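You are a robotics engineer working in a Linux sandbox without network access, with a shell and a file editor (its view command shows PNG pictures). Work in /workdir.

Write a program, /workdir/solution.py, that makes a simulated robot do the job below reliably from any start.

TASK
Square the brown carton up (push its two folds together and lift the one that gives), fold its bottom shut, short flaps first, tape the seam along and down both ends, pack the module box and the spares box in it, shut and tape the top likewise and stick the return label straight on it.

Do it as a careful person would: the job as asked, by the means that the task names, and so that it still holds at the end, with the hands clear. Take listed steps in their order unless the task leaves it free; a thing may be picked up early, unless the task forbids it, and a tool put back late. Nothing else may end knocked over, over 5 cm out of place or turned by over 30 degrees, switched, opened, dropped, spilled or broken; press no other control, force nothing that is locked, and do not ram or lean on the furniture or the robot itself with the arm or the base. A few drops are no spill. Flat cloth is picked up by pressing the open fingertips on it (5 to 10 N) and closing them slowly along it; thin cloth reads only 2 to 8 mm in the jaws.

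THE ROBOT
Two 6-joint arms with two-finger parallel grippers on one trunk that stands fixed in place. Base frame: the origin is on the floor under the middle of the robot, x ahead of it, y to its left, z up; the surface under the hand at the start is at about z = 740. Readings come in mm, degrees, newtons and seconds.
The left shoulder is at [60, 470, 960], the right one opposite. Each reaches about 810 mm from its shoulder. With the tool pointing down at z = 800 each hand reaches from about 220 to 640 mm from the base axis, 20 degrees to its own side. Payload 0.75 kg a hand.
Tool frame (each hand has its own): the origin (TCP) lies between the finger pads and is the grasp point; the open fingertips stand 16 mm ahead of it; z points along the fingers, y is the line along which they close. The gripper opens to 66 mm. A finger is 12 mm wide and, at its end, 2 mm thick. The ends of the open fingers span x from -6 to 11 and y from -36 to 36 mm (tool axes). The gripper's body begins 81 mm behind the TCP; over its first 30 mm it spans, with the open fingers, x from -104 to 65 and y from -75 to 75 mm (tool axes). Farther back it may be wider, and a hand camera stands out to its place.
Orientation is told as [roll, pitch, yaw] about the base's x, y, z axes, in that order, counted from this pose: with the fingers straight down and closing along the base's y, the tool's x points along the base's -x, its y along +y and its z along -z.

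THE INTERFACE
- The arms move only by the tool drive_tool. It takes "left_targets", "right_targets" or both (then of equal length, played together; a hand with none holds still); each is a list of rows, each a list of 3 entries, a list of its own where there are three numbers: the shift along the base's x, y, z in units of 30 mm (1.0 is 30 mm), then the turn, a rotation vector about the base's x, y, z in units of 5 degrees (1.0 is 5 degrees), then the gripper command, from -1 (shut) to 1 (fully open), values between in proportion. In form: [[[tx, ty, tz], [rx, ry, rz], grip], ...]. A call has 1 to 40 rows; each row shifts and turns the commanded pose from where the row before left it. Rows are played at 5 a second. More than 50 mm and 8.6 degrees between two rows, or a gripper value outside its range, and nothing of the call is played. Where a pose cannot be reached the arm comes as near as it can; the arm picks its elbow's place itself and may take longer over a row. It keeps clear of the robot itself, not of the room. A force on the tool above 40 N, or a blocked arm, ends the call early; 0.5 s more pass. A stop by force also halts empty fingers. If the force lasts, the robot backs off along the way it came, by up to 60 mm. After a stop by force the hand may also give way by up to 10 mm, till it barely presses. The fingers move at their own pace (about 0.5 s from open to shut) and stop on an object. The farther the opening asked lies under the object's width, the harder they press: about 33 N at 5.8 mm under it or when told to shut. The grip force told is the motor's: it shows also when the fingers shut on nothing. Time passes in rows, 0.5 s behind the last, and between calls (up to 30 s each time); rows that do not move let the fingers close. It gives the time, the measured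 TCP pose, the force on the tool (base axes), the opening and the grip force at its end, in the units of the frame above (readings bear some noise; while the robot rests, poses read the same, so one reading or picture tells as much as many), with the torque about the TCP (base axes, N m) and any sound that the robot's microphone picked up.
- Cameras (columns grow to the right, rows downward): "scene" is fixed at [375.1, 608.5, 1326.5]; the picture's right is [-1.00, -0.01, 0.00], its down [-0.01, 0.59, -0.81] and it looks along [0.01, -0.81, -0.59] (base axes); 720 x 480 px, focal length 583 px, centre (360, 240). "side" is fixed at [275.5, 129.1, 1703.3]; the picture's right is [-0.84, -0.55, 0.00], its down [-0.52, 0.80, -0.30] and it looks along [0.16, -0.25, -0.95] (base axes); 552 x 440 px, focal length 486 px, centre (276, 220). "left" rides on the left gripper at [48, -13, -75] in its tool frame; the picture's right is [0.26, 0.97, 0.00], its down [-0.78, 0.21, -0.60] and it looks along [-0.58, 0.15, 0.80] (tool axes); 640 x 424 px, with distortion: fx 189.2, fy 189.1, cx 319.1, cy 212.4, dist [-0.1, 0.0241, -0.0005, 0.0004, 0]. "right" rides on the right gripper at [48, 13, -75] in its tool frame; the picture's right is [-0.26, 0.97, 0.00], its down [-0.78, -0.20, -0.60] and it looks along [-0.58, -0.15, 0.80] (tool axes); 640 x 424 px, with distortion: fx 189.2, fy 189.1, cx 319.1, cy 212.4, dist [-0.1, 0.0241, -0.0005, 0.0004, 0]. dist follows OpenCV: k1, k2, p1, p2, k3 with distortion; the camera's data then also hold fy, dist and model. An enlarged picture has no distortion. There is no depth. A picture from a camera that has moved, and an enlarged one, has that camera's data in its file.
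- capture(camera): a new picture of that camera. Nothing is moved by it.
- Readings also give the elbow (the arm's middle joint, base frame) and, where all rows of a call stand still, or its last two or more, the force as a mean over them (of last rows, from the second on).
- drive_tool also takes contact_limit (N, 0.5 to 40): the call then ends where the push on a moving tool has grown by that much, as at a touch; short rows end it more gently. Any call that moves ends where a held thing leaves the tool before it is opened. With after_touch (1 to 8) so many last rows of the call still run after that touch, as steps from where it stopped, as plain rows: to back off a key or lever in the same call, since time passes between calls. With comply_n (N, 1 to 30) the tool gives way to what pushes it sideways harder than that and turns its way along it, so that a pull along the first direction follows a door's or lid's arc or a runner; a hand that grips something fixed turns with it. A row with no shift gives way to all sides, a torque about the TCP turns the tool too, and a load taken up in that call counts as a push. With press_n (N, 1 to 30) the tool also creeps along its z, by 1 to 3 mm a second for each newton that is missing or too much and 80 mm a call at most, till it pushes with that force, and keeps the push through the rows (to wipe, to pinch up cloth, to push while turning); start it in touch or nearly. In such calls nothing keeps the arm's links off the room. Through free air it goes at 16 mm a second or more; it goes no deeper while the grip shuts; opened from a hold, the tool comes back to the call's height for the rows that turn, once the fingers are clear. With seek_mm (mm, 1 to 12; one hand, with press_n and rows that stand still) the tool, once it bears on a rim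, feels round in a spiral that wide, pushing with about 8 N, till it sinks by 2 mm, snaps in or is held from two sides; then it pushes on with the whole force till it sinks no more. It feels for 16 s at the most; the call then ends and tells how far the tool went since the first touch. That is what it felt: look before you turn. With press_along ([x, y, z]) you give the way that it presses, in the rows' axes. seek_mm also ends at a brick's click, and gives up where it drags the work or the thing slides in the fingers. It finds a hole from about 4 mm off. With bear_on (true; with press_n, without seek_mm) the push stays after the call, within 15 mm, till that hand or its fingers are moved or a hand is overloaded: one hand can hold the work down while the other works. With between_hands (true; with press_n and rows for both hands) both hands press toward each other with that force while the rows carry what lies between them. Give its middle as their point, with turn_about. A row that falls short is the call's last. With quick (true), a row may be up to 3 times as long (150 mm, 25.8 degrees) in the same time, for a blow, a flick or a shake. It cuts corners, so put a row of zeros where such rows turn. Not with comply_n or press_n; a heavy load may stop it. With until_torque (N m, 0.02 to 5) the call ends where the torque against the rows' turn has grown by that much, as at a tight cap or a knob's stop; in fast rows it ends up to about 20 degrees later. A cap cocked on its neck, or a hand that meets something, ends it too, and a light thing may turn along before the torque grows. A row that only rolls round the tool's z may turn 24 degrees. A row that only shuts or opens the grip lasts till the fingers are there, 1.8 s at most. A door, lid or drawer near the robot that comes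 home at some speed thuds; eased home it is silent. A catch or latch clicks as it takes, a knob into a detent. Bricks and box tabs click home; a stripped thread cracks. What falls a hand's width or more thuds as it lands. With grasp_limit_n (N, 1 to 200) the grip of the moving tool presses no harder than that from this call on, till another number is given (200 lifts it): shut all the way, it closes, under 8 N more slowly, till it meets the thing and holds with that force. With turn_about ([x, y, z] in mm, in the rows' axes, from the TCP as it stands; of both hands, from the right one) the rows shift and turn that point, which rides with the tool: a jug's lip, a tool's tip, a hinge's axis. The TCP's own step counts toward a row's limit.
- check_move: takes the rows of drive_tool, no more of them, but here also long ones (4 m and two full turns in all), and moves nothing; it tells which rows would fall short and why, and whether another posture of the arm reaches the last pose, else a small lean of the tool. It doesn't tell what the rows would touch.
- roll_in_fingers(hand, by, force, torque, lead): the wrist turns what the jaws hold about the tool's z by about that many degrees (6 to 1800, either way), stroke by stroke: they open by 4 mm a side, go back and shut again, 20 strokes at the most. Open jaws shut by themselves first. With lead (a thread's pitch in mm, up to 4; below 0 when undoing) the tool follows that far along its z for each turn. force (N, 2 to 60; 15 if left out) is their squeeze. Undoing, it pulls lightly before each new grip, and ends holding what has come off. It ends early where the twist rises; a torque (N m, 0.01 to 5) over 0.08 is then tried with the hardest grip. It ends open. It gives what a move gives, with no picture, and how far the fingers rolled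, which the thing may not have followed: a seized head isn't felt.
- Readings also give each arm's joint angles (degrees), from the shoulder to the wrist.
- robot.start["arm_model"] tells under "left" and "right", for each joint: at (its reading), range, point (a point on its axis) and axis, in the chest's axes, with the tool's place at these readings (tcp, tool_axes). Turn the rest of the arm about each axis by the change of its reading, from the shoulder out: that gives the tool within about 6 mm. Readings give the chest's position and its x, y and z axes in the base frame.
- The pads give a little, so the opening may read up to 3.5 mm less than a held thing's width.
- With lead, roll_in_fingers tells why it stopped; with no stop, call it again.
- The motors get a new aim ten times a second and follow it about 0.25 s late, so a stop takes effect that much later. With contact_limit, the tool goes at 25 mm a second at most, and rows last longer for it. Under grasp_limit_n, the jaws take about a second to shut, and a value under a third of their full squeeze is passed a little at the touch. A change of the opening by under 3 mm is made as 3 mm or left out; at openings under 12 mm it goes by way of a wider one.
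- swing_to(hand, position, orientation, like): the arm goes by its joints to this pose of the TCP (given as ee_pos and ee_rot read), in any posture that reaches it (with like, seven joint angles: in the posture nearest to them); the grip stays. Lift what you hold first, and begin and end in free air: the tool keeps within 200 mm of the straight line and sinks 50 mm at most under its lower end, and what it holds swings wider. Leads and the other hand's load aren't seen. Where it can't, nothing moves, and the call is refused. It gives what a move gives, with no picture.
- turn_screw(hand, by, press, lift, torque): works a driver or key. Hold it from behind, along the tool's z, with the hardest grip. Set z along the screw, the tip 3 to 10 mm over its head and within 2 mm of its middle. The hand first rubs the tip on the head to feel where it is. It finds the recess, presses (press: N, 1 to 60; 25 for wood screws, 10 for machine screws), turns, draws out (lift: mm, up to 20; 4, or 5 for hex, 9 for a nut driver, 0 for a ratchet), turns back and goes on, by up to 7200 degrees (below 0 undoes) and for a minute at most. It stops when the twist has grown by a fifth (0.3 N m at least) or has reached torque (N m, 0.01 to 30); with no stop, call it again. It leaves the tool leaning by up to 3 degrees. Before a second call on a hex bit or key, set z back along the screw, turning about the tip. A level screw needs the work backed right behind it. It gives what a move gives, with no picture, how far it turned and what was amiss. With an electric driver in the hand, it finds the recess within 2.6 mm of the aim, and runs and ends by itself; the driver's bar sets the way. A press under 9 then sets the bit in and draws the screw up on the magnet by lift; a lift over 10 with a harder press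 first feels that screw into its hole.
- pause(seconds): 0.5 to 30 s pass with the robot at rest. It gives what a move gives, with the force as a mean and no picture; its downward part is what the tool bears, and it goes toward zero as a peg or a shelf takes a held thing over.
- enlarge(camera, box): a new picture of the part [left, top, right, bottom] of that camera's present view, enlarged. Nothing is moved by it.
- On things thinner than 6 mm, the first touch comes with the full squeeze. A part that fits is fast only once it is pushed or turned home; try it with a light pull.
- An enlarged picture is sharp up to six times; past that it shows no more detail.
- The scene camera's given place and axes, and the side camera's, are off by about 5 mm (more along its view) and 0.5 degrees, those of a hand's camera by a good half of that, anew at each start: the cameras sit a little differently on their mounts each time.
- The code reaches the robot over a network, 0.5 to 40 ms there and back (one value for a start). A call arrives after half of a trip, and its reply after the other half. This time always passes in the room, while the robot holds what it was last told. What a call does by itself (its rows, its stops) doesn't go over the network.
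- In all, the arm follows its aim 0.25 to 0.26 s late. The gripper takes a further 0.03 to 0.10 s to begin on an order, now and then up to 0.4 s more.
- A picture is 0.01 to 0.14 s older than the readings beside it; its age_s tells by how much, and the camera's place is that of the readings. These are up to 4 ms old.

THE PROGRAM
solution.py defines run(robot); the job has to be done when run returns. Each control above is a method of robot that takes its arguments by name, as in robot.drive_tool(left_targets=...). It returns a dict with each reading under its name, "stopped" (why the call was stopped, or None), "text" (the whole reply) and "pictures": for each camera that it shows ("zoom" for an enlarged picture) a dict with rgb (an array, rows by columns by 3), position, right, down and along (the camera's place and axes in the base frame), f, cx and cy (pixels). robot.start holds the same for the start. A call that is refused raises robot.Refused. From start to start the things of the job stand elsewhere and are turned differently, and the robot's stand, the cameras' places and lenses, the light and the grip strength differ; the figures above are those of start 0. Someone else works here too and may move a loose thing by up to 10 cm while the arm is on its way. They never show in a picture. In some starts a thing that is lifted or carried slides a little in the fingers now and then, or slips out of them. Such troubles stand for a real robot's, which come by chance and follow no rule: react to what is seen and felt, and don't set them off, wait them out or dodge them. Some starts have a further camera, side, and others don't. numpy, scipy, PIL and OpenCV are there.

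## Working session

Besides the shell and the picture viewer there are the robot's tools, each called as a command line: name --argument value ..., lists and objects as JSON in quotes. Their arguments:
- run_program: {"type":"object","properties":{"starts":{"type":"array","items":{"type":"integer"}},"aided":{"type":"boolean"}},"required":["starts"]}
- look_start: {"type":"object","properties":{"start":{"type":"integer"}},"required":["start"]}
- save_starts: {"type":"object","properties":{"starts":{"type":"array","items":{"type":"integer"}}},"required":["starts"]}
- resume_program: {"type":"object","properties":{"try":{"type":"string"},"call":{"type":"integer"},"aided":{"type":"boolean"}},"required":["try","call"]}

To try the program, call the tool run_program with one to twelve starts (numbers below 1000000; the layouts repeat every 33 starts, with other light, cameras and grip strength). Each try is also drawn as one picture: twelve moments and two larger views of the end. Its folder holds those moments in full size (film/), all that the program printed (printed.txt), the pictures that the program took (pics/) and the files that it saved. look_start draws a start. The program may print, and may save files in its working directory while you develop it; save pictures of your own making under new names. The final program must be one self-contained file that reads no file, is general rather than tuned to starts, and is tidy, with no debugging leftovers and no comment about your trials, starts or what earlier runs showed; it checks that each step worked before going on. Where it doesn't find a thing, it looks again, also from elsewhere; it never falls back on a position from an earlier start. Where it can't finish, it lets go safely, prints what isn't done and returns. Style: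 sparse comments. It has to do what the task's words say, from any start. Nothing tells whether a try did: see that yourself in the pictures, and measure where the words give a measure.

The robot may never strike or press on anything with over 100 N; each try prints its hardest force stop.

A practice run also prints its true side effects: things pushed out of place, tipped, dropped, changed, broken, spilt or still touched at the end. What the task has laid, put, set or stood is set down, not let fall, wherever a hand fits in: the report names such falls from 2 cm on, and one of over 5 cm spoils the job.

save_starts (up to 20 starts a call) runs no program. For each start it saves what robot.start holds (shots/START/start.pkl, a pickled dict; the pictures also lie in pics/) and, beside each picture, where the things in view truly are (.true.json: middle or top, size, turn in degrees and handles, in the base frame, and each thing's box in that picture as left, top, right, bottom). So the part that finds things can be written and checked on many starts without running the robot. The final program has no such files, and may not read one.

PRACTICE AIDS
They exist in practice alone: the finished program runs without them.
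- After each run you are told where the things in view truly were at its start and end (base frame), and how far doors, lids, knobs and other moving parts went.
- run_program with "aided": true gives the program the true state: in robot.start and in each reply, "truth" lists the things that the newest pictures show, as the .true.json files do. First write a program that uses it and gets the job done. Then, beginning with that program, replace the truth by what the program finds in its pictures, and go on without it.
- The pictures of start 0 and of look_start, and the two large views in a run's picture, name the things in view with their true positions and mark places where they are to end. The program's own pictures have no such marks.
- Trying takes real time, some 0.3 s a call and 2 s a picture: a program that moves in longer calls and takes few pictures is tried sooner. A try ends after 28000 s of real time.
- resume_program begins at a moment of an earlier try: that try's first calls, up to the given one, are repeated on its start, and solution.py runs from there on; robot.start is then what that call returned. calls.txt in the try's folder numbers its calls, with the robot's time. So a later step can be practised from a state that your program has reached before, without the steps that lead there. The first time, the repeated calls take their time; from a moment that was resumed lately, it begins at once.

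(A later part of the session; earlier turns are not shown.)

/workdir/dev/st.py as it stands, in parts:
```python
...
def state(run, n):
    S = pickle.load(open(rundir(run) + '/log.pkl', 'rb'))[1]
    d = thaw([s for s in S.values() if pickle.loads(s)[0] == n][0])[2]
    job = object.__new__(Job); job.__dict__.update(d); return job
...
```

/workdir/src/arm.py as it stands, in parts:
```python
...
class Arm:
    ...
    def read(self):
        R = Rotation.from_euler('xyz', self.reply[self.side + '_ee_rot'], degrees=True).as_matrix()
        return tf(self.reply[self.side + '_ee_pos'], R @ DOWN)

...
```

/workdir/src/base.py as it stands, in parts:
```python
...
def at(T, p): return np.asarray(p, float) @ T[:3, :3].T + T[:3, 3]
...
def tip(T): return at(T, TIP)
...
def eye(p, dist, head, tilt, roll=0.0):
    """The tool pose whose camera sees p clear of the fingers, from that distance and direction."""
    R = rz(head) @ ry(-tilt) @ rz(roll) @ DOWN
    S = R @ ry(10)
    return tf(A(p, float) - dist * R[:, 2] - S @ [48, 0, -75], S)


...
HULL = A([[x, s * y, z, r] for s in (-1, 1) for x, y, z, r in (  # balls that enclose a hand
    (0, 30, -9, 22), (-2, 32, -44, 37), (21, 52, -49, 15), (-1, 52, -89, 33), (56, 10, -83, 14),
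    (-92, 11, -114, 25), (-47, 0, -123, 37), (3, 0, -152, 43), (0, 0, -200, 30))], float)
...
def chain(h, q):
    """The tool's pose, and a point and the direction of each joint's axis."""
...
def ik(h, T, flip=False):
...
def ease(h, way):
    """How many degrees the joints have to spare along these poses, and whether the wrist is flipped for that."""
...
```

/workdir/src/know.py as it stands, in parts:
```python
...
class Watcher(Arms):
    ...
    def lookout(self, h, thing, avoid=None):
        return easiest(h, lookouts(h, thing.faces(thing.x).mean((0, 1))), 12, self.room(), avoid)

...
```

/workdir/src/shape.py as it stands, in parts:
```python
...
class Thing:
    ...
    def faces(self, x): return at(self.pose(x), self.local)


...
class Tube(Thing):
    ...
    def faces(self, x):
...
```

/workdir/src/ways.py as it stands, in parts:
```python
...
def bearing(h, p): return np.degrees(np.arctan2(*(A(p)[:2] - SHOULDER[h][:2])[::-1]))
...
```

```bash
cd /workdir; cat src/base.py src/plan.py
```

```text
"""Erects, packs, tapes and labels a carton with two arms. Lengths are in mm, angles in degrees, forces in N."""
from contextlib import suppress

import cv2
import numpy as np
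from scipy.spatial import cKDTree
from scipy.spatial.transform import Rotation

A = np.array
EX, EY, EZ = np.eye(3)
HANDS = ('left', 'right')
BENCH = 740.0
DOWN = np.diag([-1.0, 1.0, -1.0])
TIP = A([0, 0, 16.0])


class Trouble(Exception):
    """A step did not work."""


# ---------------------------------------------------------------- geometry

def other(h): return HANDS[h == 'left']
def sd(a): return np.sin(np.radians(a))
def cd(a): return np.cos(np.radians(a))
def norm(v): return np.linalg.norm(v, axis=-1)
def unit(v): return A(v, float) / norm(v)
def wrap(a, period=360.0): return (a + period / 2) % period - period / 2
def rv(v): return Rotation.from_rotvec(np.radians(v)).as_matrix()
def vr(R): return np.degrees(Rotation.from_matrix(R).as_rotvec())
def rx(a): return A([[1, 0, 0], [0, cd(a), -sd(a)], [0, sd(a), cd(a)]])
def ry(a): return A([[cd(a), 0, sd(a)], [0, 1, 0], [-sd(a), 0, cd(a)]])
def rz(a): return A([[cd(a), -sd(a), 0], [sd(a), cd(a), 0], [0, 0, 1]])
def axes(z, y): return np.column_stack([np.cross(y, z), y, z])


def tf(p=(0, 0, 0), R=None):
    T = np.eye(4)
    T[:3, 3] = p
    if R is not None:
        T[:3, :3] = R
    return T


def inv(T): return tf(-T[:3, :3].T @ T[:3, 3], T[:3, :3].T)
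def at(T, p): return np.asarray(p, float) @ T[:3, :3].T + T[:3, 3]
def up(T, z): return tf([0, 0, z]) @ T
def back(T, d): return T @ tf([0, 0, -d])
def tip(T): return at(T, TIP)
def nudge(T, x): return T @ tf(x[:3], rv(x[3:6]))
def place(x, z=BENCH): return tf([x[0], x[1], z], rz(x[2]))
def yaw_of(T): return np.degrees(np.arctan2(T[1, 0], T[0, 0]))
def turn_between(T0, T1): return vr(T1[:3, :3] @ T0[:3, :3].T)


def blend(T0, T1, s):
    return tf(T0[:3, 3] + s * (T1[:3, 3] - T0[:3, 3]), rv(s * turn_between(T0, T1)) @ T0[:3, :3])


def tool(p, head, tilt=0.0, roll=0.0):
    """Fingertips at p, leaning by `tilt` so that they point toward `head`; `roll` turns about the fingers."""
    R = rz(head) @ ry(-tilt) @ rz(roll) @ DOWN
    return tf(A(p, float) - 16 * R[:, 2], R)


def eye(p, dist, head, tilt, roll=0.0):
    """The tool pose whose camera sees p clear of the fingers, from that distance and direction."""
    R = rz(head) @ ry(-tilt) @ rz(roll) @ DOWN
    S = R @ ry(10)
    return tf(A(p, float) - dist * R[:, 2] - S @ [48, 0, -75], S)


# ---------------------------------------------------------------- kinematics

SHOULDER = {'left': A([60.0, 470, 960]), 'right': A([60.0, -470, 960])}
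TRUNK = A([171.0, 829])  # x and z of its upper front edge
PILLAR = A([120.0, 912])  # radius and top of what bears each shoulder
HULL = A([[x, s * y, z, r] for s in (-1, 1) for x, y, z, r in (  # balls that enclose a hand
    (0, 30, -9, 22), (-2, 32, -44, 37), (21, 52, -49, 15), (-1, 52, -89, 33), (56, 10, -83, 14),
    (-92, 11, -114, 25), (-47, 0, -123, 37), (3, 0, -152, 43), (0, 0, -200, 30))], float)
SIGN = {'left': -1, 'right': 1}
UPPER, FORE, HAND, BEND = np.hypot(300, 60), 300.0, 200.0, np.degrees(np.arctan2(60, 300))
LIMITS = A([[-175, -104, 2, -175, -105, -175], [175, 70, 178, 175, 126, 175]], float)
STIFF = np.radians([77, 265, 227, 45, 55, 20])
FRICTION = A([0.13, 0.65, 0.4, 0.18, 0.13, 0.17])


def chain(h, q):
    """The tool's pose, and a point and the direction of each joint's axis."""
    s = SIGN[h]
    R0 = rz(s * q[0])
    elbow = SHOULDER[h] + R0 @ ry(q[1]) @ [60, 0, 300]
    R2 = R0 @ ry(q[1] + q[2])
    w = elbow + FORE * R2[:, 2]
    R3 = R2 @ rz(s * q[3])
    R = R3 @ ry(q[4]) @ rz(s * q[5])
    return (tf(w + HAND * R[:, 2], R), A([SHOULDER[h], SHOULDER[h], elbow, w, w, w]),
            A([s * EZ, R0[:, 1], R0[:, 1], s * R2[:, 2], R3[:, 1], s * R[:, 2]]))


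def fk(h, q): return chain(h, q)[0]
def foot(h, error): return nudge(tf(SHOULDER[h]), error[6:12]) @ tf(-SHOULDER[h])


def ik(h, T, flip=False):
    s = SIGN[h]
    w = T[:3, 3] - HAND * T[:3, 2] - SHOULDER[h]
    d = norm(w)
    if not 100 < d < UPPER + FORE - 0.5:
        return None
    head, slope = np.degrees(np.arctan2([w[1], np.hypot(w[0], w[1])], [w[0], w[2]]))
    a, b = np.degrees(np.arccos([(UPPER**2 + d**2 - FORE**2) / (2 * UPPER * d),
                                 (UPPER**2 + FORE**2 - d**2) / (2 * UPPER * FORE)]))
    M = (rz(head) @ ry(slope - a + 180 - b)).T @ T[:3, :3]
    q4, q5, q6 = np.degrees(np.arctan2([M[1, 2], np.hypot(M[0, 2], M[1, 2]), M[2, 1]], [M[0, 2], M[2, 2], -M[2, 0]]))
    if flip:
        q4, q5, q6 = wrap(q4 + 180), -q5, wrap(q6 + 180)
    return A([s * head, slope - a - BEND, 180 - b + BEND, s * q4, q5, s * q6])


def follow(h, T, q0):
    """The joint angles for T that lie nearest to q0."""
    q = ik(h, T)
    if q is None:
        return None
    both = q, q * [1, 1, 1, 1, -1, 1] + [0, 0, 0, 180, 0, 180]
    return min((q0 + wrap(c - q0) for c in both), key=lambda c: np.abs(c - q0).sum())


def dense(way, step=30.0, turn=8.0):
    out = way[:1]
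    for T0, T1 in zip(way, way[1:]):
        n = int(max(norm(T1[:3, 3] - T0[:3, 3]) / step, norm(turn_between(T0, T1)) / turn)) + 1
        out += [blend(T0, T1, (i + 1) / n) for i in range(n - 1)] + [T1]
    return out


def ease(h, way):
    """How many degrees the joints have to spare along these poses, and whether the wrist is flipped for that."""
    way, best = dense(way), (-99.0, False)
    P = A([at(T, HULL[:, :3]) for T in way])
    beyond = P[..., ::2] - TRUNK, np.dstack([norm((P - SHOULDER[h])[..., :2]), P[..., 2]]) - PILLAR
    off_body = (norm(A(beyond).clip(0)) - HULL[:, 3]).min()
    for flip in (False, True):
        Q = [ik(h, way[0], flip)]
        for T in way:
            if Q[-1] is not None:
                Q.append(follow(h, T, Q[-1]))
        if Q[-1] is None:
            break
        Q = A(Q)
        spare = min((Q - LIMITS[0]).min(), (LIMITS[1] - Q).min(), Q[:, 2].min() - BEND - 5,
                    45 - np.abs(np.diff(Q, axis=0)).max(), 2 * np.abs(Q[:, 4]).min() - 8, off_body)
        best = max(best, (float(spare), flip))
        if spare > 10:
            break
    return best


def swing(h, q0, q1, floor, outline):
    """Joint angles from q0 to q1: the wrist goes round the shoulder, with the hand's outline above floor(points)."""
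    wrists = [at(fk(h, q), [0, 0, -HAND]) - SHOULDER[h] for q in (q0, q1)]
    w0, w1 = (A([norm(w[:2]), w[2]]) for w in wrists)
    n = int(max(np.abs(q1 - q0).max() / 4, norm(w1 - w0) / 25)) + 1

    def angles(s, more):
        w = w0 + s * (w1 - w0) + more
        w *= min(1, (UPPER + FORE - 1) / norm(w))
        q = q0 + s * (q1 - q0)
        q[1:3] = ik(h, tf(SHOULDER[h] + [w[0], 0, w[1] + HAND]))[1:3]
        return q

    def lack(q):
        P = at(fk(h, q), outline)
        return np.maximum([150 - norm((P - SHOULDER[h])[:, :2]).min(), (floor(P) - P[:, 2]).max()], 0)

    def rise(s, more):
        return [angles(s, more * k) for k in np.arange(0, 1, 25 / max(norm(more), 25))]

    S, more = np.linspace(0, 1, n + 1), np.zeros((n + 1, 2))
    for _ in range(3):
        more += [lack(angles(s, m)) for s, m in zip(S, more)]
    more = (more - 25 * np.abs(np.arange(n + 1) - np.arange(n + 1)[:, None])[..., None]).max(1)
    return A(rise(0, more[0]) + [angles(s, m) for s, m in zip(S, more)] + rise(1, more[-1])[::-1])


def lead(h, q, push, point, load):
    """How far the soft joints must be aimed ahead to bear the arm, a load and a push at a point of the tool."""
    T, P, ax = chain(h, q)

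    def torque(p, force, n=6):
        return (ax * np.cross(p - P, force)).sum(1) * (np.arange(6) < n) / 1000

    return (torque(P[2], 5.5 * EZ, 2) + torque(P[3], 7 * EZ, 3) + torque(at(T, point), push)
            + torque(at(T, load[1]), load[0] * EZ)) / STIFF


# ---------------------------------------------------------------- planning

def footprint(*clouds, below=55):
    """A map of what these clouds of points sweep, low over the bench."""
    out = np.zeros(GRID.shape[:2], np.float32)
    for P in clouds:
        P = P[P[:, 2] < BENCH + below, :2]
        if len(P):
            cv2.fillConvexPoly(out, cv2.convexHull(np.rint((P - GRID[0, 0]) / CELL).astype(np.int32)[:, ::-1].copy()), below)
    return out


def places(xs, ys, yaws): return np.stack(np.meshgrid(xs, ys, yaws), -1).reshape(-1, 3).astype(float)


def spread_out(X, P):
    """The points P of a thing's own frame, at each of the places X."""
    c, s = cd(X[:, 2:]), sd(X[:, 2:])
    return np.dstack([X[:, :1] + c * P[:, 0] - s * P[:, 1], X[:, 1:2] + s * P[:, 0] + c * P[:, 1], 0 * c + P[:, 2] + BENCH])


def low(P, below):
    """The lowest of these points in each square centimetre."""
    P = P[np.argsort(P[:, 2])]
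    P = P[P[:, 2] < below]
    return P[np.unique((P[:, :2] / 10).round(), axis=0, return_index=True)[1]]


def tube_cloud(tube, path):
    P = at(inv(tube.middle()), cloud(tube.faces(tube.x), 30))
    return np.vstack([at(M, P) for M in path])


def plan_station(room, front):
    """Where the carton is to stand while it is shut and packed."""
    X = places([np.clip(front + 170, 380, 430)], np.arange(-170, -85, 8), [-46])
    clear = room(spread_out(X, cloud(block([0, 0, 10], [207, 147, 1]), 10))).min(1)
    return X[clear.clip(0, 25).argmax()]


def plan_squaring(flat, boxes, room, front, station, slack=0):
    """Where to square the carton up, and the clouds of points that this sweeps."""
    C0, slab, core = flat.pose(), cloud(flat.local, 15), cloud(block([69.5, 0, 6], [315, 218, 1]), 15)
    tubes = [Tube('lying', [0, 0, 0], a) for a in (22, 45, 90, 115, OVERBEND)]
    walls = np.vstack([cloud(t.faces(t.x), 20) - BENCH * EZ for t in tubes])
    parts = [low(hand_cloud(way), 130) for way in squaring(np.eye(4)).values()] + [low(np.vstack([slab, walls]), 130)]
    X = np.vstack([flat.x, places(np.arange(300, 481, 10), np.arange(-220, 161, 10), np.arange(-110, -49, 5))])
    edge = np.minimum(spread_out(X, A([[-110, 0, 0], [255, 0, 0]]))[..., 0].min(1) - 30, X[:, 0] + 70 * cd(X[:, 2]) - 95)
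    X = X[(edge > front - slack) & (spread_out(X, low(walls[walls[:, 2] > 25], 95))[..., 0].min(1) > TRUNK[0] + 17 - slack / 2)]
    clear = A([room(P).min() for x in np.array_split(X, 40) for P in spread_out(x, np.vstack(parts))])
    X, clear = X[clear >= 10 - slack], clear[clear >= 10 - slack]
    cost = norm(X[:, :2] - flat.x[:2]) + 2 * np.abs(X[:, 2] - flat.x[2])
    cost += (80 + 30 * slack) * (cost > 0) - 14 * clear.clip(0, 25)
    for thing in boxes:
        P = np.vstack(parts)
        cost += 150 * (Room(0 * GRID[..., 0], [thing])(spread_out(X, P[P[:, 2] < 55])).min(1) < 15)
    touching = room(at(C0, core)) == 0
    for x in X[np.argsort(cost)]:
        C, tube = place(x), Tube('lying', x, 80)
        stages = [blend(C0, C, s) for s in np.linspace(0, 1, 9)]
        if (room(A([at(T, core) for T in stages])) == 0)[:, ~touching].any() or spare(squaring(C)) < 8 - slack:
            continue
        way, path = standing(tube, station)
        carried = tube_cloud(tube, path)
        if min(ease('right', way)[0] - 8, room(carried).min() - 10, room(hand_cloud(way, 66)).min() - 10) < -slack:
            continue
        ways = {} if (x == flat.x).all() else dragging(C0, C, room)
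        if all(ease(h, way)[0] > 10 - slack and room(hand_cloud(way)).min() >= 5 for h, way in ways.items()):
            return x, [*map(hand_cloud, ways.values()), np.vstack([at(T, slab) for T in stages]), carried] + [at(C, P) for P in parts]


def plan_flip(tube, room, front):
    """Where to land the carton when it is turned over, and which way round to turn it."""
    best = -999, None
    shape = at(inv(up(tube.pose(), 97)), cloud(tube.faces(tube.x), 30))
    X = places(np.arange(max(340, front + 120), 461, 20), tube.x[1] + np.arange(10, 111, 20), tube.x[2] - 67 + A([-24, -12, 0, 12, 24]))
    for x in X[np.argsort(norm(X - tube.x[:3] - [-10, 40, -67]))]:
        for sense in (1, -1):
            ways, path = flipping(tube.x, x, sense)
            clear = min(room(np.vstack([at(M, shape) for M in path[-8:]])).min(),
                        *(room(hand_cloud(way[-5:], 66)).min() for way in ways.values()))
            if clear - 10 > best[0]:
                best = max(best, (min(spare(ways), clear - 10), (x, sense)), key=lambda pair: pair[0])
        if best[0] > 7:
            break
    if best[0] < 1:
        raise Trouble('there is no room to turn the carton over')
    return best[1]


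def flip_clouds(tube, x, sense):
    ways, path = flipping(tube.x, x, sense)
    shape = at(inv(up(tube.pose(), 97)), cloud(tube.faces(tube.x), 30))
    landed = Tube('upright', x)
    return [np.vstack([at(M, shape) for M in path] + [cloud(landed.faces(landed.x), 30)])] + [hand_cloud(way, 66) for way in ways.values()]


def plan_carry(h, thing, Q, room, P=None, margin=0):
    """A way on which that hand brings the box from P to Q, or None."""
    P, shape = thing.pose() if P is None else P, cloud(thing.local, 20)
    for high in (75, 115, 205, 290):
        if room(A([at(tf([*T[:2, 3], BENCH + high], T[:3, :3]), shape) for T in dense([P, Q], 20)])).min() > 15:
            break
    ends = sorted((Q @ tf(R=rz(about)) for about in (0, 180)), key=lambda T: norm(turn_between(P, T)))
    best = 3 + margin, None
    for way in (carrying(thing, P, end, high, turn, tilt) for tilt in (0, 10, 20, 30) for end in ends for turn in (0, 180)):
        score = ease(h, way)[0]
        if score > best[0]:
            best = max(best, (min(score, room(hand_cloud(way[:3], 66)).min() - 1), way), key=lambda pair: pair[0])
        if best[0] > 8 + margin:
            break
    return best[1]


def graspable(thing, P, room, margin): return any(plan_carry(h, thing, P, room, P, margin) for h in HANDS)


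def plan_drawing(thing, room, front):
    """A hand, and a place to which it can draw a hemmed-in box so that the box can be taken up."""
    P, shape, steps = thing.pose(), cloud(thing.local, 15), np.arange(-125, 126, 25)
    X = thing.x + places(steps, steps, [0])
    for Q in map(place, X[np.argsort(norm(X - thing.x))]):
        clear = room(A([at(blend(P, Q, s), shape) for s in np.linspace(0, 1, 6)]))
        if (clear < 5).sum(1).argmax() or clear[-1].min() < 20 or at(Q, shape)[:, 0].min() < front or not graspable(thing, Q, room, 12):
            continue
        for h in HANDS:
            way = drawing(h, thing, Q, room)
            if ease(h, way)[0] > 5 and room(hand_cloud(way)).min() >= 10:
                return h, Q
    raise Trouble(f'the {thing.name} is hemmed in')


def plan_parking(thing, room, keep_out, front, wanted=None):
    """A hand and a free place for the box; `wanted` is a further test of that place."""
    shape = np.vstack([cloud(thing.local, 15), cloud(block([0, 0, 20], [30, 90, 10]), 15)])
    X = places(np.arange(front + 30, 600, 15), np.arange(-120, 451, 15), np.arange(0, 180, 22.5))
    P = spread_out(X, low(shape, 50))
    clear = np.minimum(room(P).min(1), Room(keep_out, [])(P).min(1))
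    on_bench = spread_out(X, thing.local.reshape(-1, 3))[..., 0].min(1) > front - 10
    far = norm(X[:, :2] - SHOULDER['right'][:2])
    cost = (far.clip(540) if wanted else 0.3 * norm(X[:, :2] - thing.x[:2]) + 100 * (far > 575)) - 4 * clear + 2 * (280 - X[:, 0]).clip(0)
    order = np.argsort(cost)
    X = X[order[((clear >= 15) & on_bench & (norm(X[:, :2] - SHOULDER['left'][:2]) < 660))[order]]]
    for margin in (8, 4, 0):
        for Q in map(place, X[:150]):
            for h in HANDS if not wanted or wanted(Q, margin) else ():
                found = plan_carry(h, thing, Q, room, margin=margin)
                if found and room(hand_cloud(found[4:], 66)).min() >= 10:
                    return h, Q
    raise Trouble(f'there is no place for the {thing.name}')


def gun_ease(x, carton):
    way = reaching_gun(place(x))
    return min(ease('right', way)[0], Room(0 * GRID[..., 0], [carton])(hand_cloud(way, 50)).min() - 5)


def plan_gun(gun, home, carton, room):
    """The nearest place to `home` from which the gun can be taken up."""
    X, shape = home + places(np.arange(-30, 121, 10), np.arange(-120, 21, 20), [0, 12, 24, -12]), cloud(gun.local, 20)
    X = X[room(spread_out(X, shape)).min(1) >= 10]
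    for x in X[np.argsort(norm((X - home) * [1, 1, 3]))]:
        if min(gun_ease(x + off, carton) for off in ([0, 0, 0], [-8, 6, -2])) > 4:
            return x
    raise Trouble('the tape gun is out of reach')
```

```bash
cd /workdir; W=600 ./L 133_start114 535 536; grep -n "def lookouts" -A22 src/ways.py; grep -n "def easiest" -A16 src/*.py; tail -n 3 runs/133_start114/calls.txt; sed -n 535,538p runs/133_start114/calls.txt | cut -c1-400; cat dev/st.py; cat src/hook.py | head -120
```

```text
[535] pack:1958 l [191 475 963] e[17 25 9] 14d F[4 4 2] o
[536] pack:1958 l [182 461 958] e[8 10 4] 9d F[3 4 3] o left hand out of reach, approached as far as the arm can: row 4 (row 4: the arm would meet the robot's body; short by 6.0 mm and 2.0 degrees) out of reach, approached as far as the arm can: row 4 (row 4: the arm would meet the robot's body; short by 6.0 mm and 2.0 degrees) right_ee_pos: [383.4, -158.8
[536] TROUBLE an arm fell short of its goal <lambda>:2050 pack:1958 find:1417 enter:870 travel:887 go:804 check:827
83:def lookouts(h, p):
84-    """Poses from which that hand's camera sees p, from its own side."""
85-    return ([eye(p, far, bearing(h, p) + SIGN[h] * aside, tilt)]
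86-            for far in (330, 400, 470) for tilt in (40, 50, 30, 60) for aside in (0, 15, -15, 30, -30))
87-
88-
89-DIAGONAL = unit([89.4, -59.4, 0])
90-
91-
92-def fork(M, h, tilt, out=0.0):
93-    """Open fingers astride one of the two upright edges on the carton's DIAGONAL."""
94-    head = 45 + 90 * SIGN[h]
95-    return M @ tool(SIGN[h] * A([103.5, -73.5, 0]) + (33 - out - 6 * abs(cd(tilt))) * rz(head)[:, 0], head, tilt, 180)
96-
97-
98-def flipping(x0, x1, sense):
99-    """Both hands turn the carton over about its diagonal, from the place x0 to x1; also the carton's poses."""
100-    swerve = wrap(x1[2] - x0[2] + 67.2, 180)
101-
102-    def pose(s, z):
103-        x = A(x0[:2]) + s * (A(x1[:2]) - x0[:2])
104-        return tf([*x, BENCH + z], rz(x0[2] + s * swerve) @ rv(sense * 180 * s * DIAGONAL)), 90 - 35 * cd(180 * s)
105-
src/ways.py:8:def easiest(h, ways, enough=12, room=None, avoid=None):
src/ways.py-9-    """The first way with enough to spare in the joints, and to the room and the points to avoid; or else the best."""
src/ways.py-10-    best = -999, None
src/ways.py-11-    for way in ways:
src/ways.py-12-        score = ease(h, way)[0]
src/ways.py-13-        if room and score > best[0]:
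src/ways.py-14-            score = min(score, room(hand_cloud(way)).min() - 5)
src/ways.py-15-        if avoid is not None and score > max(best[0], 0):
src/ways.py-16-            score = min(score, gap(avoid, swept(h, way)) / 4)
src/ways.py-17-        best = max(best, (score, way), key=lambda pair: pair[0])
src/ways.py-18-        if best[0] > enough:
src/ways.py-19-            break
src/ways.py-20-    return best[1]
src/ways.py-21-
src/ways.py-22-
src/ways.py-23-def dragging(C0, C1, room, high=0):
src/ways.py-24-    """Two fingertips press the carton flat and slide it from C0 to C1. They turn with it, or swivel where room is short."""
624 1220.0 s capture
625 1221.8 s drive_tool
626 1223.5 s drive_tool
535 982.4 s drive_tool
536 983.8 s drive_tool
537 983.8 s capture
538 983.8 s capture
import glob, time, sys, json
from PIL import Image
for f in 'base view shape see arm ways plan know job hook'.split(): exec(open(f'/workdir/src/{f}.py').read())
np.set_printoptions(suppress=True, linewidth=220, precision=1)
def rundir(run): return glob.glob(f'/workdir/runs/{run}*')[0]
def state(run, n):
    S = pickle.load(open(rundir(run) + '/log.pkl', 'rb'))[1]
    d = thaw([s for s in S.values() if pickle.loads(s)[0] == n][0])[2]
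    job = object.__new__(Job); job.__dict__.update(d); return job
def sees(run): return thaw(open(rundir(run) + '/log.pkl', 'rb').read())[0]
def pics(run):
    shots = pickle.load(open(rundir(run) + '/log.pkl', 'rb'))[2]
    files = sorted(glob.glob(rundir(run) + '/pics/*.png'), key=lambda f: int(f.split('/')[-1].split('_')[0]))[-len(shots):]
    assert all(f.endswith(c + '.png') for f, (_, c) in zip(files, shots))
    return {n: f for f, (n, _) in zip(files, shots)}
def rgb(f): return A(Image.open(f).convert('RGB'))
def lit(run, views):
    P = pics(run)
    for v in views: v.rgb = rgb(P[v.n])
    return views
def sheet(ims, cols, out='/tmp/o.png'):
    h, w = max(i.shape[0] for i in ims), max(i.shape[1] for i in ims); W = np.zeros((h * -(-len(ims) // cols), w * cols, 3), np.uint8)
    for k, i in enumerate(ims): W[k // cols * h:k // cols * h + i.shape[0], k % cols * w:k % cols * w + i.shape[1]] = i
    Image.fromarray(W).save(out)


# ======== development hooks
import pickle, time, traceback, base64, zlib, copy, io
np.set_printoptions(suppress=True, linewidth=200)
class Dev:
    n = 0; log = []; now = {}; out = None; states = {}; STATE = None; override = (); last = 99; pics = 0; tries = 3; first = 0; instead = None; watch = (); shots = []; quiet = False
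def say(*a):
    if Dev.out is None: Dev.out = open('log.txt', 'w')
    t = ' '.join(map(str, a)).replace('. ', ' ').replace('.]', ']').replace('[ ', '[')
    while '  ' in t: t = t.replace('  ', ' ')
    print(f'[{Dev.n}]', t.replace('[ ', '['), file=Dev.out, flush=True)
_call = Arms.call
def call(self, name, **k):
    Dev.n += 1
    r = _call(self, name, **k)
    Dev.reply = r
    if name == 'capture': Dev.shots.append((Dev.n, k['camera']))
    if name == 'capture': Dev.now.update({t['name']: t for t in r.get('truth', [])})
    if name in ('drive_tool', 'swing_to'):
        Dev.now = {}
        hs = [h for h in HANDS if h + '_targets' in k or k.get('hand') == h]
        extra = [f'{a}: {b}'[:150] for a, b in r.items() if not any(w in a for w in ('_ee_', 'contact_force', 'moment', 'gripper_width', 'grip_force', 'joint', 'elbow', 'chest', 'text', 'clock', 'truth', 'pictures', 'mean force', 'so far', 'stopped in')) and b is not None]
        if 'out of reach' in r['text']: extra.append(r['text'][r['text'].index('out of reach'):][:160].replace('\n', ' '))
        fr = [f for f in traceback.extract_stack() if f.name not in ('call', 'go', 'move', 'enter', 'travel', 'hop', 'settle', 'approach', 'stand_by', 'find', 'feel')][-1]
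        say(f'{fr.name[:6]}:{fr.lineno}', 'hop' if name == 'swing_to' else '', ' | '.join(f"{h[0]} {tip(self.arm[h].pose()).round()} e{self.arm[h].miss().round()} {norm(turn_between(self.arm[h].goal, self.arm[h].pose())):.0f}d F{A(r[h + '_contact_force']).round()} w{r[h + '_gripper_width']}" for h in hs), *extra)
        if fr.name in Dev.watch and not Dev.now:
            Dev.n += 1; Dev.shots.append((Dev.n, 'scene')); t = true_carton({t['name']: t for t in _call(self, 'capture', camera='scene')['truth']})
            if t: say('   true', t[0][:3, 3].round(), f'yaw{yaw_of(t[0]):.0f} rise{np.degrees(np.arcsin(t[0][2, 0])):.0f} a{t[1]:.0f}', *(f'{k}{v[1]:.0f}' for k, v in t[2].items() if abs(v[1]) > 3))
    return r
Arms.call = call
_look = Arms.look
def look(self, h):
    v = _look(self, h); v.n = Dev.n; return v
Arms.look = look
NAMES = {'brown carton': 'fw', **{f'brown carton {n} wall': n[0] + 'w' for n in ('left', 'right', 'back')},
         **{f'brown carton {n} {e} flap': n[0] + e[0] for n in ('left', 'right', 'back', 'front') for e in ('top', 'bottom')}}
def true_carton(now):
    t = {NAMES[n]: v for n, v in now.items() if n in NAMES}
    if len(t) < 3: return None
    a = ([t[n]['now'] for n in ('lw', 'rw') if n in t] + [180 - t[n]['now'] for n in ('bw',) if n in t] + [90])[0]
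    c = [A([-100, 0, 3.5]), A([100, 0, 3.5])]; c += [c[1] + 140 * A([cd(a), 0, sd(a)]), c[0] + 140 * A([cd(a), 0, sd(a)])]
    M, hinge = {}, {}
    for i, n in enumerate('frbl'):
        p, q = c[i], c[(i + 1) % 4]; u = unit(q - p); m = np.cross(u, EY); H = 44 if i % 2 else 48
        W = tf((p + q) / 2 - 1.75 * m - (c[0] + c[2]) / 2, np.column_stack([u, EY, m])); M[n + 'w'] = W[:3, 3]
        for e, s in (('b', -1), ('t', 1)):
            hinge[n + e] = at(W, [0, s * H, 0])
            if n + e in t: M[n + e] = at(W @ tf([0, s * H, 0], rx(s * t[n + e]['now'])), [0, s * 36, 0])
    P, Q = A([M[n] for n in t]), A([t[n]['centre'] for n in t], float)
    R = Rotation.align_vectors(Q - Q.mean(0), P - P.mean(0))[0].as_matrix(); B = tf(Q.mean(0) - R @ P.mean(0), R)
    return B, a, {n: (at(B, p), t[n]['now'] if n in t else np.nan) for n, p in hinge.items()}
def true_x(thing, now):
    if thing.name == 'carton':
        r = true_carton(now)
        if r is None: return None, ''
        B, a, flaps = r; state = getattr(thing, 'state', 'flat')
        if state in ('flat', 'lying'):
            C = B @ tf([-70 * cd(a), 0, -3.5 - 70 * sd(a)]); x = A([*C[:2, 3], yaw_of(C), a, 0, 0, 0, 0])
            return x[:len(thing.x)], f'z{C[2, 3]:.0f} a{a:.0f} up{B[2, 2]:.2f}'
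        x = A([*B[:2, 3], thing.x[2] + wrap(yaw_of(B) - thing.x[2], 180), a if B[2, 1] < 0 else 180 - a, 0, 0, 0, 0]); U = place(x, B[2, 3] + 46)
        for i, p in enumerate(([0, -72, 0], [102, 0, 0], [0, 72, 0], [-102, 0, 0])): x[4 + i] = min(flaps.values(), key=lambda f: norm(f[0] - at(U, p)))[1]
        return x, f'z{B[2, 3]:.0f} up{B[2, 1]:.3f}'
    g = now.get({'tape gun': 'blue tape gun', 'label feeder': 'return label', 'label': 'return label'}.get(thing.name, thing.name))
    if g is None: return None, ''
    return A([*g['centre'][:2], thing.x[2] + wrap(g['yaw'] - thing.x[2], thing.period)]), f"z{g['centre'][2]:.0f} t{g['tilt']}"
def light(views):
    out = []
    for v in views:
        w = copy.copy(v); w.rgb = w.sorted = None; w.camera = copy.deepcopy(v.camera); out.append(w)
    return out
_locate = Watcher.locate
def locate(self, thing, views, within=130):
    e = dict(n=Dev.n, thing=copy.deepcopy(thing), others=copy.deepcopy(self.things(thing)), views=light(views), now=dict(Dev.now))
    ok = _locate(self, thing, views, within); x, note = true_x(thing, Dev.now); e.update(true=x, got=thing.x.copy()); Dev.log.append(e)
    if ok or not Dev.quiet: say('SEE', thing.name, getattr(thing, 'state', ''), thing.x.round(), f'm{thing.match:.2f} s{thing.score:.0f}', '' if ok else 'LOST', *(('err', (thing.x - x).round(), note) if x is not None else ()))
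    if x is not None and (getattr(thing, 'state', thing.name) in Dev.override): thing.x = np.where(np.isnan(x), thing.x, x); return True
    return ok
Watcher.locate = locate
_likeliest = Watcher.likeliest
def likeliest(self, views, variants, within=130):
    if len(variants) == 1: return _likeliest(self, views, variants, within)
    global say
    keep, said = say, []
    say = lambda *a: said.append(a)
    try: t = _likeliest(self, views, variants, within)
    finally: say = keep
    say(*said[variants.index(t) if t else 0], 'of', [int(v.score) for v in variants]); return t
Watcher.likeliest = likeliest
_in_hand = Watcher.in_hand
def in_hand(self, h, thing, grip, *cameras):
    G = _in_hand(self, h, thing, grip, *cameras); D = G @ inv(grip); g = Dev.now.get({'tape gun': 'blue tape gun'}.get(thing.name, thing.name)); T = self.arm[h].pose() @ G
    note = ''
    if g and 'gun' in thing.name: note = f"err centre {((at(T, [0, 0, 29]) - g['centre']) @ T[:3, :3]).round()} handle {((at(T, [-93, -16, 29]) - g['handles'][0]) @ T[:3, :3]).round()}"
    elif thing.name == 'label':
        g = Dev.now.get('return label'); note = g and f"err {(T[:3, 3] - g['centre']).round()} yaw {wrap(yaw_of(T) - g['yaw'], 180):.0f} tilt {np.degrees(np.arccos(T[2, 2])):.0f} vs {g['tilt']}"
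    elif g: note = f"err {(at(T, [0, 0, thing.size[2] / 2]) - g['centre']).round()} yaw {wrap(yaw_of(T) - g['yaw'], 180):.0f} tilt {g['tilt']}"
    say('HELD', thing.name, f'm{thing.match:.2f}', D[:3, 3].round(1), vr(D[:3, :3]).round(1), note); return G
Watcher.in_hand = in_hand
class Loader(pickle.Unpickler):
    def find_class(self, module, name): return globals()[name] if name in ('Arm', 'Camera', 'Thing', 'Tube', 'View', 'Held') else super().find_class(module, name)
class Saver(pickle.Pickler):
    def reducer_override(self, o):
        if type(o).__name__ in ('Arm', 'Camera', 'Thing', 'Tube', 'View', 'Held'):
            import types
            return types.SimpleNamespace, (), {**{k: v for k, v in o.__dict__.items() if k != 'reply'}, 'cls': type(o).__name__}
        return NotImplemented
def freeze(o):
    f = io.BytesIO(); Saver(f).dump(o); return f.getvalue()
def thaw(data):
    import types
    memo = {}
    def fix(o):
        if isinstance(o, types.SimpleNamespace):
            if id(o) not in memo:
                n = memo[id(o)] = object.__new__(globals()[o.cls]); n.__dict__.update({k: fix(v) for k, v in o.__dict__.items() if k != 'cls'})
            return memo[id(o)]
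        if isinstance(o, dict): return {k: fix(v) for k, v in o.items()}
        return type(o)(map(fix, o)) if isinstance(o, (list, tuple)) else o
    keep = pickle.loads(data); return fix(keep)
```

```bash
cd /workdir; cat > /tmp/a.py <<'E'
exec(open('/workdir/dev/st.py').read())
job=state('133_start114',534)
t=job.boxes[1]; print(t.x)
way=job.lookout('left',t); T=way[0]; print(T, ease('left',way)); q=ik('left',T,ease('left',way)[1]); print(q)
print(at(T,HULL[:,:3]))
print(chain('left',q)[1])
for far in (330,400,470):
  for tilt in (40,50,30,60):
    p=t.faces(t.x).mean((0,1))
    w=[eye(p, far, bearing('left', p), tilt)]
    print(far,tilt,ease('left',w), tip(w[0]), at(w[0],[0,0,-200]), ik('left',w[0]))
E
python3 /tmp/a.py; grep -n "def bearing" -A3 src/*.py; cat src/ways.py | sed -n 1,88p
```

```text
[269.2 369.2 -73.3]
[[ -0.7   0.7   0.4 168.4]
 [  0.6   0.8  -0.3 456. ]
 [ -0.5   0.   -0.9 967.8]
 [  0.    0.    0.    1. ]] (23.413422033957374, False)
[-57.5 -62.7 154.6  29.7  92.5 -98.1]
[[ 145.4  436.2  975.6]
 [ 132.1  445.  1006.9]
 [ 102.1  444.4  999.8]
 [ 101.4  445.1 1045.4]
 [  93.6  507.1 1011.7]
 [ 178.4  432.9 1112.6]
 [ 152.6  469.6 1097.9]
 [ 108.8  507.3 1098. ]
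 [  92.6  521.3 1141. ]
 [ 184.5  481.7  975.6]
 [ 173.9  493.5 1006.9]
 [ 169.9  523.3  999.8]
 [ 169.2  523.9 1045.4]
 [ 106.7  522.3 1011.7]
 [ 192.7  449.5 1112.6]
 [ 152.6  469.6 1097.9]
 [ 108.8  507.3 1098. ]
 [  92.6  521.3 1141. ]]
[[  60.   470.   960. ]
 [  60.   470.   960. ]
 [ -68.3  268.2 1150.9]
 [  92.6  521.3 1141. ]
 [  92.6  521.3 1141. ]
 [  92.6  521.3 1141. ]]
330 40 (-9.316152218506318, False) [156.5 423.5 954. ] [  59.2  470.4 1141. ] [-154.3  -81.9  156.6   -0.   135.3  180. ]
330 50 (-4.999999999999972, False) [127.3 437.6 929.3] [   2.2  497.9 1094.7] [-154.3  -59.4  162.8   -0.   116.6  180. ]
330 30 (30.598725670443486, False) [189.2 407.7 972.7] [ 122.7  439.8 1175.7] [ 25.7 -60.1 147.4   0.   72.7  -0. ]
330 60 (-18.65384896960063, True) [102.3 449.6 899.3] [ -46.7  521.4 1038.1] [-154.3  -28.8  164.2   -0.    94.6  180. ]
400 40 (-4.999999999999972, False) [ 116.   443.  1007.6] [  18.7  489.9 1194.7] [-154.3  -65.7  144.8   -0.   130.9  180. ]
400 50 (-4.999999999999972, False) [ 79.  460.9 974.3] [ -46.1  521.1 1139.7] [-154.3  -45.8  149.8   -0.   116.   180. ]
400 30 (36.86595824667049, False) [ 157.7  422.9 1033.3] [  91.1  455.  1236.3] [ 25.7 -65.7 136.6   0.   89.1  -0. ]
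400 60 (-5.0, True) [ 47.7 475.9 934.3] [-101.3  547.8 1073.1] [-154.3  -21.6  150.4   -0.   101.2  180. ]
470 40 (-5.454545064339982, False) [  75.5  462.5 1061.2] [ -21.8  509.4 1248.3] [-154.3  -52.9  131.5    0.   131.5 -180. ]
470 50 (-4.999999999999972, False) [  30.7  484.1 1019.3] [ -94.4  544.4 1184.7] [-154.3  -35.1  135.7    0.   119.4 -180. ]
470 30 (-16.862479449122247, False) [ 126.2  438.1 1093.9] [  59.6  470.2 1296.9] [-154.3  -66.6  123.8   -0.   142.9  180. ]
470 60 (-5.0, True) [ -6.9 502.2 969.3] [-155.9  574.1 1108.1] [-154.3  -14.2  135.9    0.   108.3 -180. ]
src/ways.py:4:def bearing(h, p): return np.degrees(np.arctan2(*(A(p)[:2] - SHOULDER[h][:2])[::-1]))
src/ways.py-5-def spare(ways): return min(ease(h, way)[0] for h, way in ways.items())
src/ways.py-6-
src/ways.py-7-

# ---------------------------------------------------------------- the ways of the hands

def bearing(h, p): return np.degrees(np.arctan2(*(A(p)[:2] - SHOULDER[h][:2])[::-1]))
def spare(ways): return min(ease(h, way)[0] for h, way in ways.items())


def easiest(h, ways, enough=12, room=None, avoid=None):
    """The first way with enough to spare in the joints, and to the room and the points to avoid; or else the best."""
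    best = -999, None
    for way in ways:
        score = ease(h, way)[0]
        if room and score > best[0]:
            score = min(score, room(hand_cloud(way)).min() - 5)
        if avoid is not None and score > max(best[0], 0):
            score = min(score, gap(avoid, swept(h, way)) / 4)
        best = max(best, (score, way), key=lambda pair: pair[0])
        if best[0] > enough:
            break
    return best[1]


def dragging(C0, C1, room, high=0):
    """Two fingertips press the carton flat and slide it from C0 to C1. They turn with it, or swivel where room is short."""
    shares, ways = np.linspace(0, 1, 7), {}
    path = [blend(C0, C1, s) for s in shares]

    def way(h, p, aside, tilt, roll=0, swivel=turn_between(C0, C1)[2]):
        head = bearing(h, at(path[3], p)) + aside
        poses = [tool(at(C, p), head + (s - 0.5) * swivel, tilt, roll) for C, s in zip(path, shares)]
        return [up(poses[0], 70 + high), *poses, up(poses[-1], 60 + high)]

    for h, points in (('left', ([-45, -20, 12], [-45, 35, 12], [-82, -95, 11])), ('right', ([175, 0, 13], [175, 70, 12]))):
        ways[h] = easiest(h, (way(h, p, aside, tilt) for p in points for aside in (0, 25, -25) for tilt in (15, 30, 42)), 24, room)
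    swivels = (way('left', [-82, y, 11], 5, tilt, 45, swivel) for y in (-70, -35) for tilt in (30, 50) for swivel in (-25, -65))
    ways['left'] = easiest('left', [ways['left'], *swivels], 7, room)
    return ways


OVERBEND = 135  # folded card springs back, so the walls are taken well past square


def at_left_fold(C, x, z, tilt=45): return C @ tool([x, -25, z], 0, tilt, 90)
def at_right_fold(C, x, z, tilt=26): return C @ tool([x, -25, z], 180, tilt, -90)
def right_fold(a): return A([100 + 140 * cd(a), 0, 3.5 + 140 * sd(a)])
def closing(C, a): return C[:3, :3] @ unit([-100, 0, 3.5] - right_fold(a))


def lifting(C, a):
    """The fingertips in the groove of the right fold, with the walls at the angle a."""
    x, _, z = right_fold(a) + 2 * A([cd(a / 2), 0, sd(a / 2)])
    return at_right_fold(C, x, z, np.interp(a, [0, 40, 80, 120], [26, 50, 50, 35]))


def arc(C, a0, a1): return [lifting(C, a) for a in np.linspace(a0, a1, int(abs(a1 - a0) / 5) + 2)[1:]]


def squaring(C):
    left = (-120, 90), (-110, 0), (-100, 0), (-115, 8), (-125, 40, 40), (-210, 190, 30)
    return {'left': [at_left_fold(C, *p) for p in left],
            'right': [at_right_fold(C, 262, 90), at_right_fold(C, 250, 0), *(lifting(C, a) for a in (0, 40, 80, 120, OVERBEND))]}


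def landing(station):
    """Where the tube is stood: at the station, or nearer if its far wall would be out of reach there."""
    far = norm((at(place(station), [0, 72, 0]) - SHOULDER['right'])[:2])
    return station - np.interp(far, [543, 598], [0, 1]) * A([70, 0, 44])


def standing(tube, station):
    """The right hand pinches the upper wall of the lying tube and stands the tube on end; also the tube's poses."""
    M, E, a = tube.middle(), up(place(landing(station)), 120), tube.x[3]
    tipped = M @ tf([0, -73, -120], rx(-8)) @ tf([0, 73, 120])
    path = [up(blend(tipped, E, s), np.interp(s, [0, 0.3, 0.7, 1], [20, 55, 45, 15])) for s in np.linspace(0, 1, 11)] + [E]

    def pinch(depth, askew=0):
        return tf([70 * cd(a), 70 * sd(a) + 1.75, 120], rx(-askew)) @ tf([0, askew, 16 - depth], DOWN)

    way = [up(M @ pinch(-20, 18), 60), M @ pinch(-12, 18), M @ pinch(50, 18)] + [T @ pinch(88) for T in [tipped, *path, up(E, 105)]]
    return easiest('right', ([T @ tf(R=rz(roll)) for T in way] for roll in (0, 180))), path


def lookouts(h, p):
    """Poses from which that hand's camera sees p, from its own side."""
    return ([eye(p, far, bearing(h, p) + SIGN[h] * aside, tilt)]
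            for far in (330, 400, 470) for tilt in (40, 50, 30, 60) for aside in (0, 15, -15, 30, -30))
```

```bash
cd /workdir; W=150 ./L 133_start61 384 475 | grep -v "hop"
```

```text
[384] carry:1542 r [389 -184 958] e[3 0 -1] F[1 0 -6] o
[384] STEP 7 packing the spares box
[385] pack:1958 l [218 263 953] e[-1 2 -1] 1d F[4 -4 1] o | r [253 44 953] e[1 -1 -1] F[1 1 4] o
[388] SEE spares box [296 162 -97] m0.94 s92 err [0 3 0] z756 t0
[389] carry:1527 l [219 263 953] e[-1 1 -1] 1d F[2 0 2] o
[390] grasp:1483 r [152 44 898] e[-1 0 -1] F[0 1 3] o
[391] grasp:1483 l [298 176 831] e[1 0 0] F[-6 5 1] o
[394] SEE spares box [294 161 -97] m0.91 s88 err [-2 2 0] z756 t0
[395] grasp:1483 l [297 175 831] e[1 -1 0] F[-2 2 1] o
[396] grasp:1484 l [297 176 785] e[1 0 1] F[1 0 4] o
[399] SEE spares box [294 161 -97] m0.94 s102 err [-2 2 0] z756 t0
[400] grasp:1487 l [297 176 756] e[1 0 0] F[2 -2 5] o
[401] grasp:1490 l [296 177 755] e[-1 1 -1] F[0 0 8] w49.1
[402] lift:1499 l [295 175 804] e[-1 -1 -27] F[1 -2 0] w16.2 stopped: stopped in row 5 (left hand): the held thing left the tool; the commanded pose i
[402] TROUBLE stopped in row 5 (left hand): the held thing left the tool; the commanded pose is now the measured o <lambda>:2050 pack:1961 park:1561 c
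[405] MARK let_go
[406] let_go:2038 l [295 176 853] e[0 1 -1] F[0 -1 -6]
[407] let_go:2038 r [151 43 941] e[0 0 -4] 1d F[0 1 -7] o
[408] let_go:2045 l [296 175 854] e[0 0 0] F[2 -4 -4] o
[409] review:1426 r [287 -257 1001] e[0 1 0] F[5 7 1] o
[410] review:1426 l [322 -58 1000] e[0 2 -1] F[-5 12 -3] o
[413] SEE carton upright [380 -172 -49 88 -29 1 -25 3] m0.94 s256 err [1 2 0 0 -1 1 2 3] z790 up1.000 of [222, 256, 161, 56, 66, 75, 91]
[414] pack:1958 l [218 258 954] e[0 -2 0] F[3 -6 2] o
[415] pack:1958 r [251 44 953] e[0 0 -1] F[-2 -4 1] o
[418] SEE spares box [294 164 -98] m0.94 s92 err [0 3 0] z756 t0
[419] carry:1527 l [219 260 954] e[1 -1 0] F[3 -6 -1] o
[420] grasp:1483 l [296 178 829] e[0 -1 -2] 1d F[-6 6 0] o | r [132 29 971] e[0 0 -3] F[-1 12 -2] o
[423] SEE spares box [293 163 -97] m0.94 s107 err [-1 2 1] z756 t0
[424] grasp:1483 l [295 177 829] e[0 -1 -2] F[0 1 0] o
[425] grasp:1484 l [293 179 783] e[-2 1 -1] F[1 -1 4] o
[426] grasp:1485 l [295 177 784] e[-1 -1 0] F[-5 4 2] o
[429] SEE spares box [293 163 -97] m0.91 s106 err [-1 2 1] z756 t0
[430] grasp:1487 l [296 178 757] e[1 0 1] F[1 -2 4] o
[431] grasp:1490 l [295 180 755] e[0 2 -1] F[-1 2 5] w49.1
[432] lift:1499 l [295 180 828] e[0 2 -3] F[1 -1 -9] w49.1
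[433] carry:1532 l [279 24 829] e[0 -1 -2] 1d F[-5 12 -1] w49.1
[435] HELD spares box m0.88 [-1.8 0.7 0.8] [0.1 0.7 0.6] err [0 2 -2] yaw -1 tilt 1
[436] carry:1538 l [278 25 829] e[1 -2 -2] 1d F[-6 11 -2] w49.1
[437] carry:1539 l [278 27 830] e[1 0 -1] F[0 1 -8] w49.1
[438] set_do:1504 l [278 26 777] e[1 0 2] F[0 0 3] w49.1
[439] set_do:1506 l [277 29 757] e[-1 2 0] F[0 -1 2] w49.1
[440] set_do:1509 l [277 29 757] e[-1 2 0] F[-1 3 2] o
[441] set_do:1512 l [277 28 817] e[0 2 0] F[1 -2 -6] o
[442] carry:1542 l [277 28 830] e[-1 2 -1] F[0 -1 -6] o
[443] park:1562 l [233 128 951] e[0 1 -3] 1d F[5 -8 0] o
[444] park:1562 r [237 -99 953] e[1 -1 -1] F[4 9 1] o
[447] SEE spares box [289 17 -45] m0.94 s73 err [0 2 0] z756 t0
[448] carry:1527 r [237 -99 953] e[1 -1 -1] F[4 10 1] o
[449] grasp:1483 l [217 159 927] e[-1 2 -2] 1d F[2 -6 -1] o | r [280 29 830] e[1 1 -1] F[-6 -16 0] o
[452] SEE spares box [290 16 -45] m0.93 s70 err [1 1 0] z756 t0
[453] grasp:1483 r [278 26 828] e[-1 0 -3] F[5 12 -1] o
[454] grasp:1484 r [278 27 787] e[-1 0 3] F[1 3 4] o
[455] grasp:1485 r [278 27 784] e[-1 0 0] F[1 3 3] o
[458] SEE spares box [290 15 -45] m0.93 s72 err [1 0 0] z756 t0
[459] grasp:1487 r [279 25 755] e[0 -1 -1] F[-1 0 4] o
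[460] grasp:1490 r [279 25 753] e[0 -2 -3] F[4 10 5] w49.1
[461] lift:1499 r [281 28 832] e[2 1 1] 1d F[4 6 1] w24.6 stopped: stopped in row 8 (right hand): the held thing left the tool; the commanded pose is 
[461] TROUBLE stopped in row 8 (right hand): the held thing left the tool; the commanded pose is now the measured <lambda>:2050 pack:1962 carry:1529 l
[464] MARK let_go
[465] let_go:2038 l [218 160 976] e[1 0 -1] F[2 -1 -7] o
[466] let_go:2038 r [281 26 877] e[0 -1 -6] 1d F[3 6 -4]
[467] let_go:2045 r [281 28 880] e[0 0 -2] F[6 14 -2] o
[468] review:1426 r [286 -241 976] e[-2 16 -25] 12d F[6 6 3] o
[469] review:1426 r [288 -259 998] e[0 -1 -3] 1d F[6 6 3] o
[470] review:1426 l [325 -60 1002] e[1 0 1] 1d F[-6 12 -4] o
[473] SEE carton upright [380 -173 -49 88 -28 1 -25 4] m0.94 s247 err [0 2 0 0 0 1 1 3] z790 up1.000 of [247, 247, 188, 57, 64, 70, 94]
[474] pack:1958 l [233 126 954] e[-1 -1 0] 1d F[4 -8 1] o
[475] pack:1958 r [237 -97 951] e[0 0 -3] F[0 0 4] o
```

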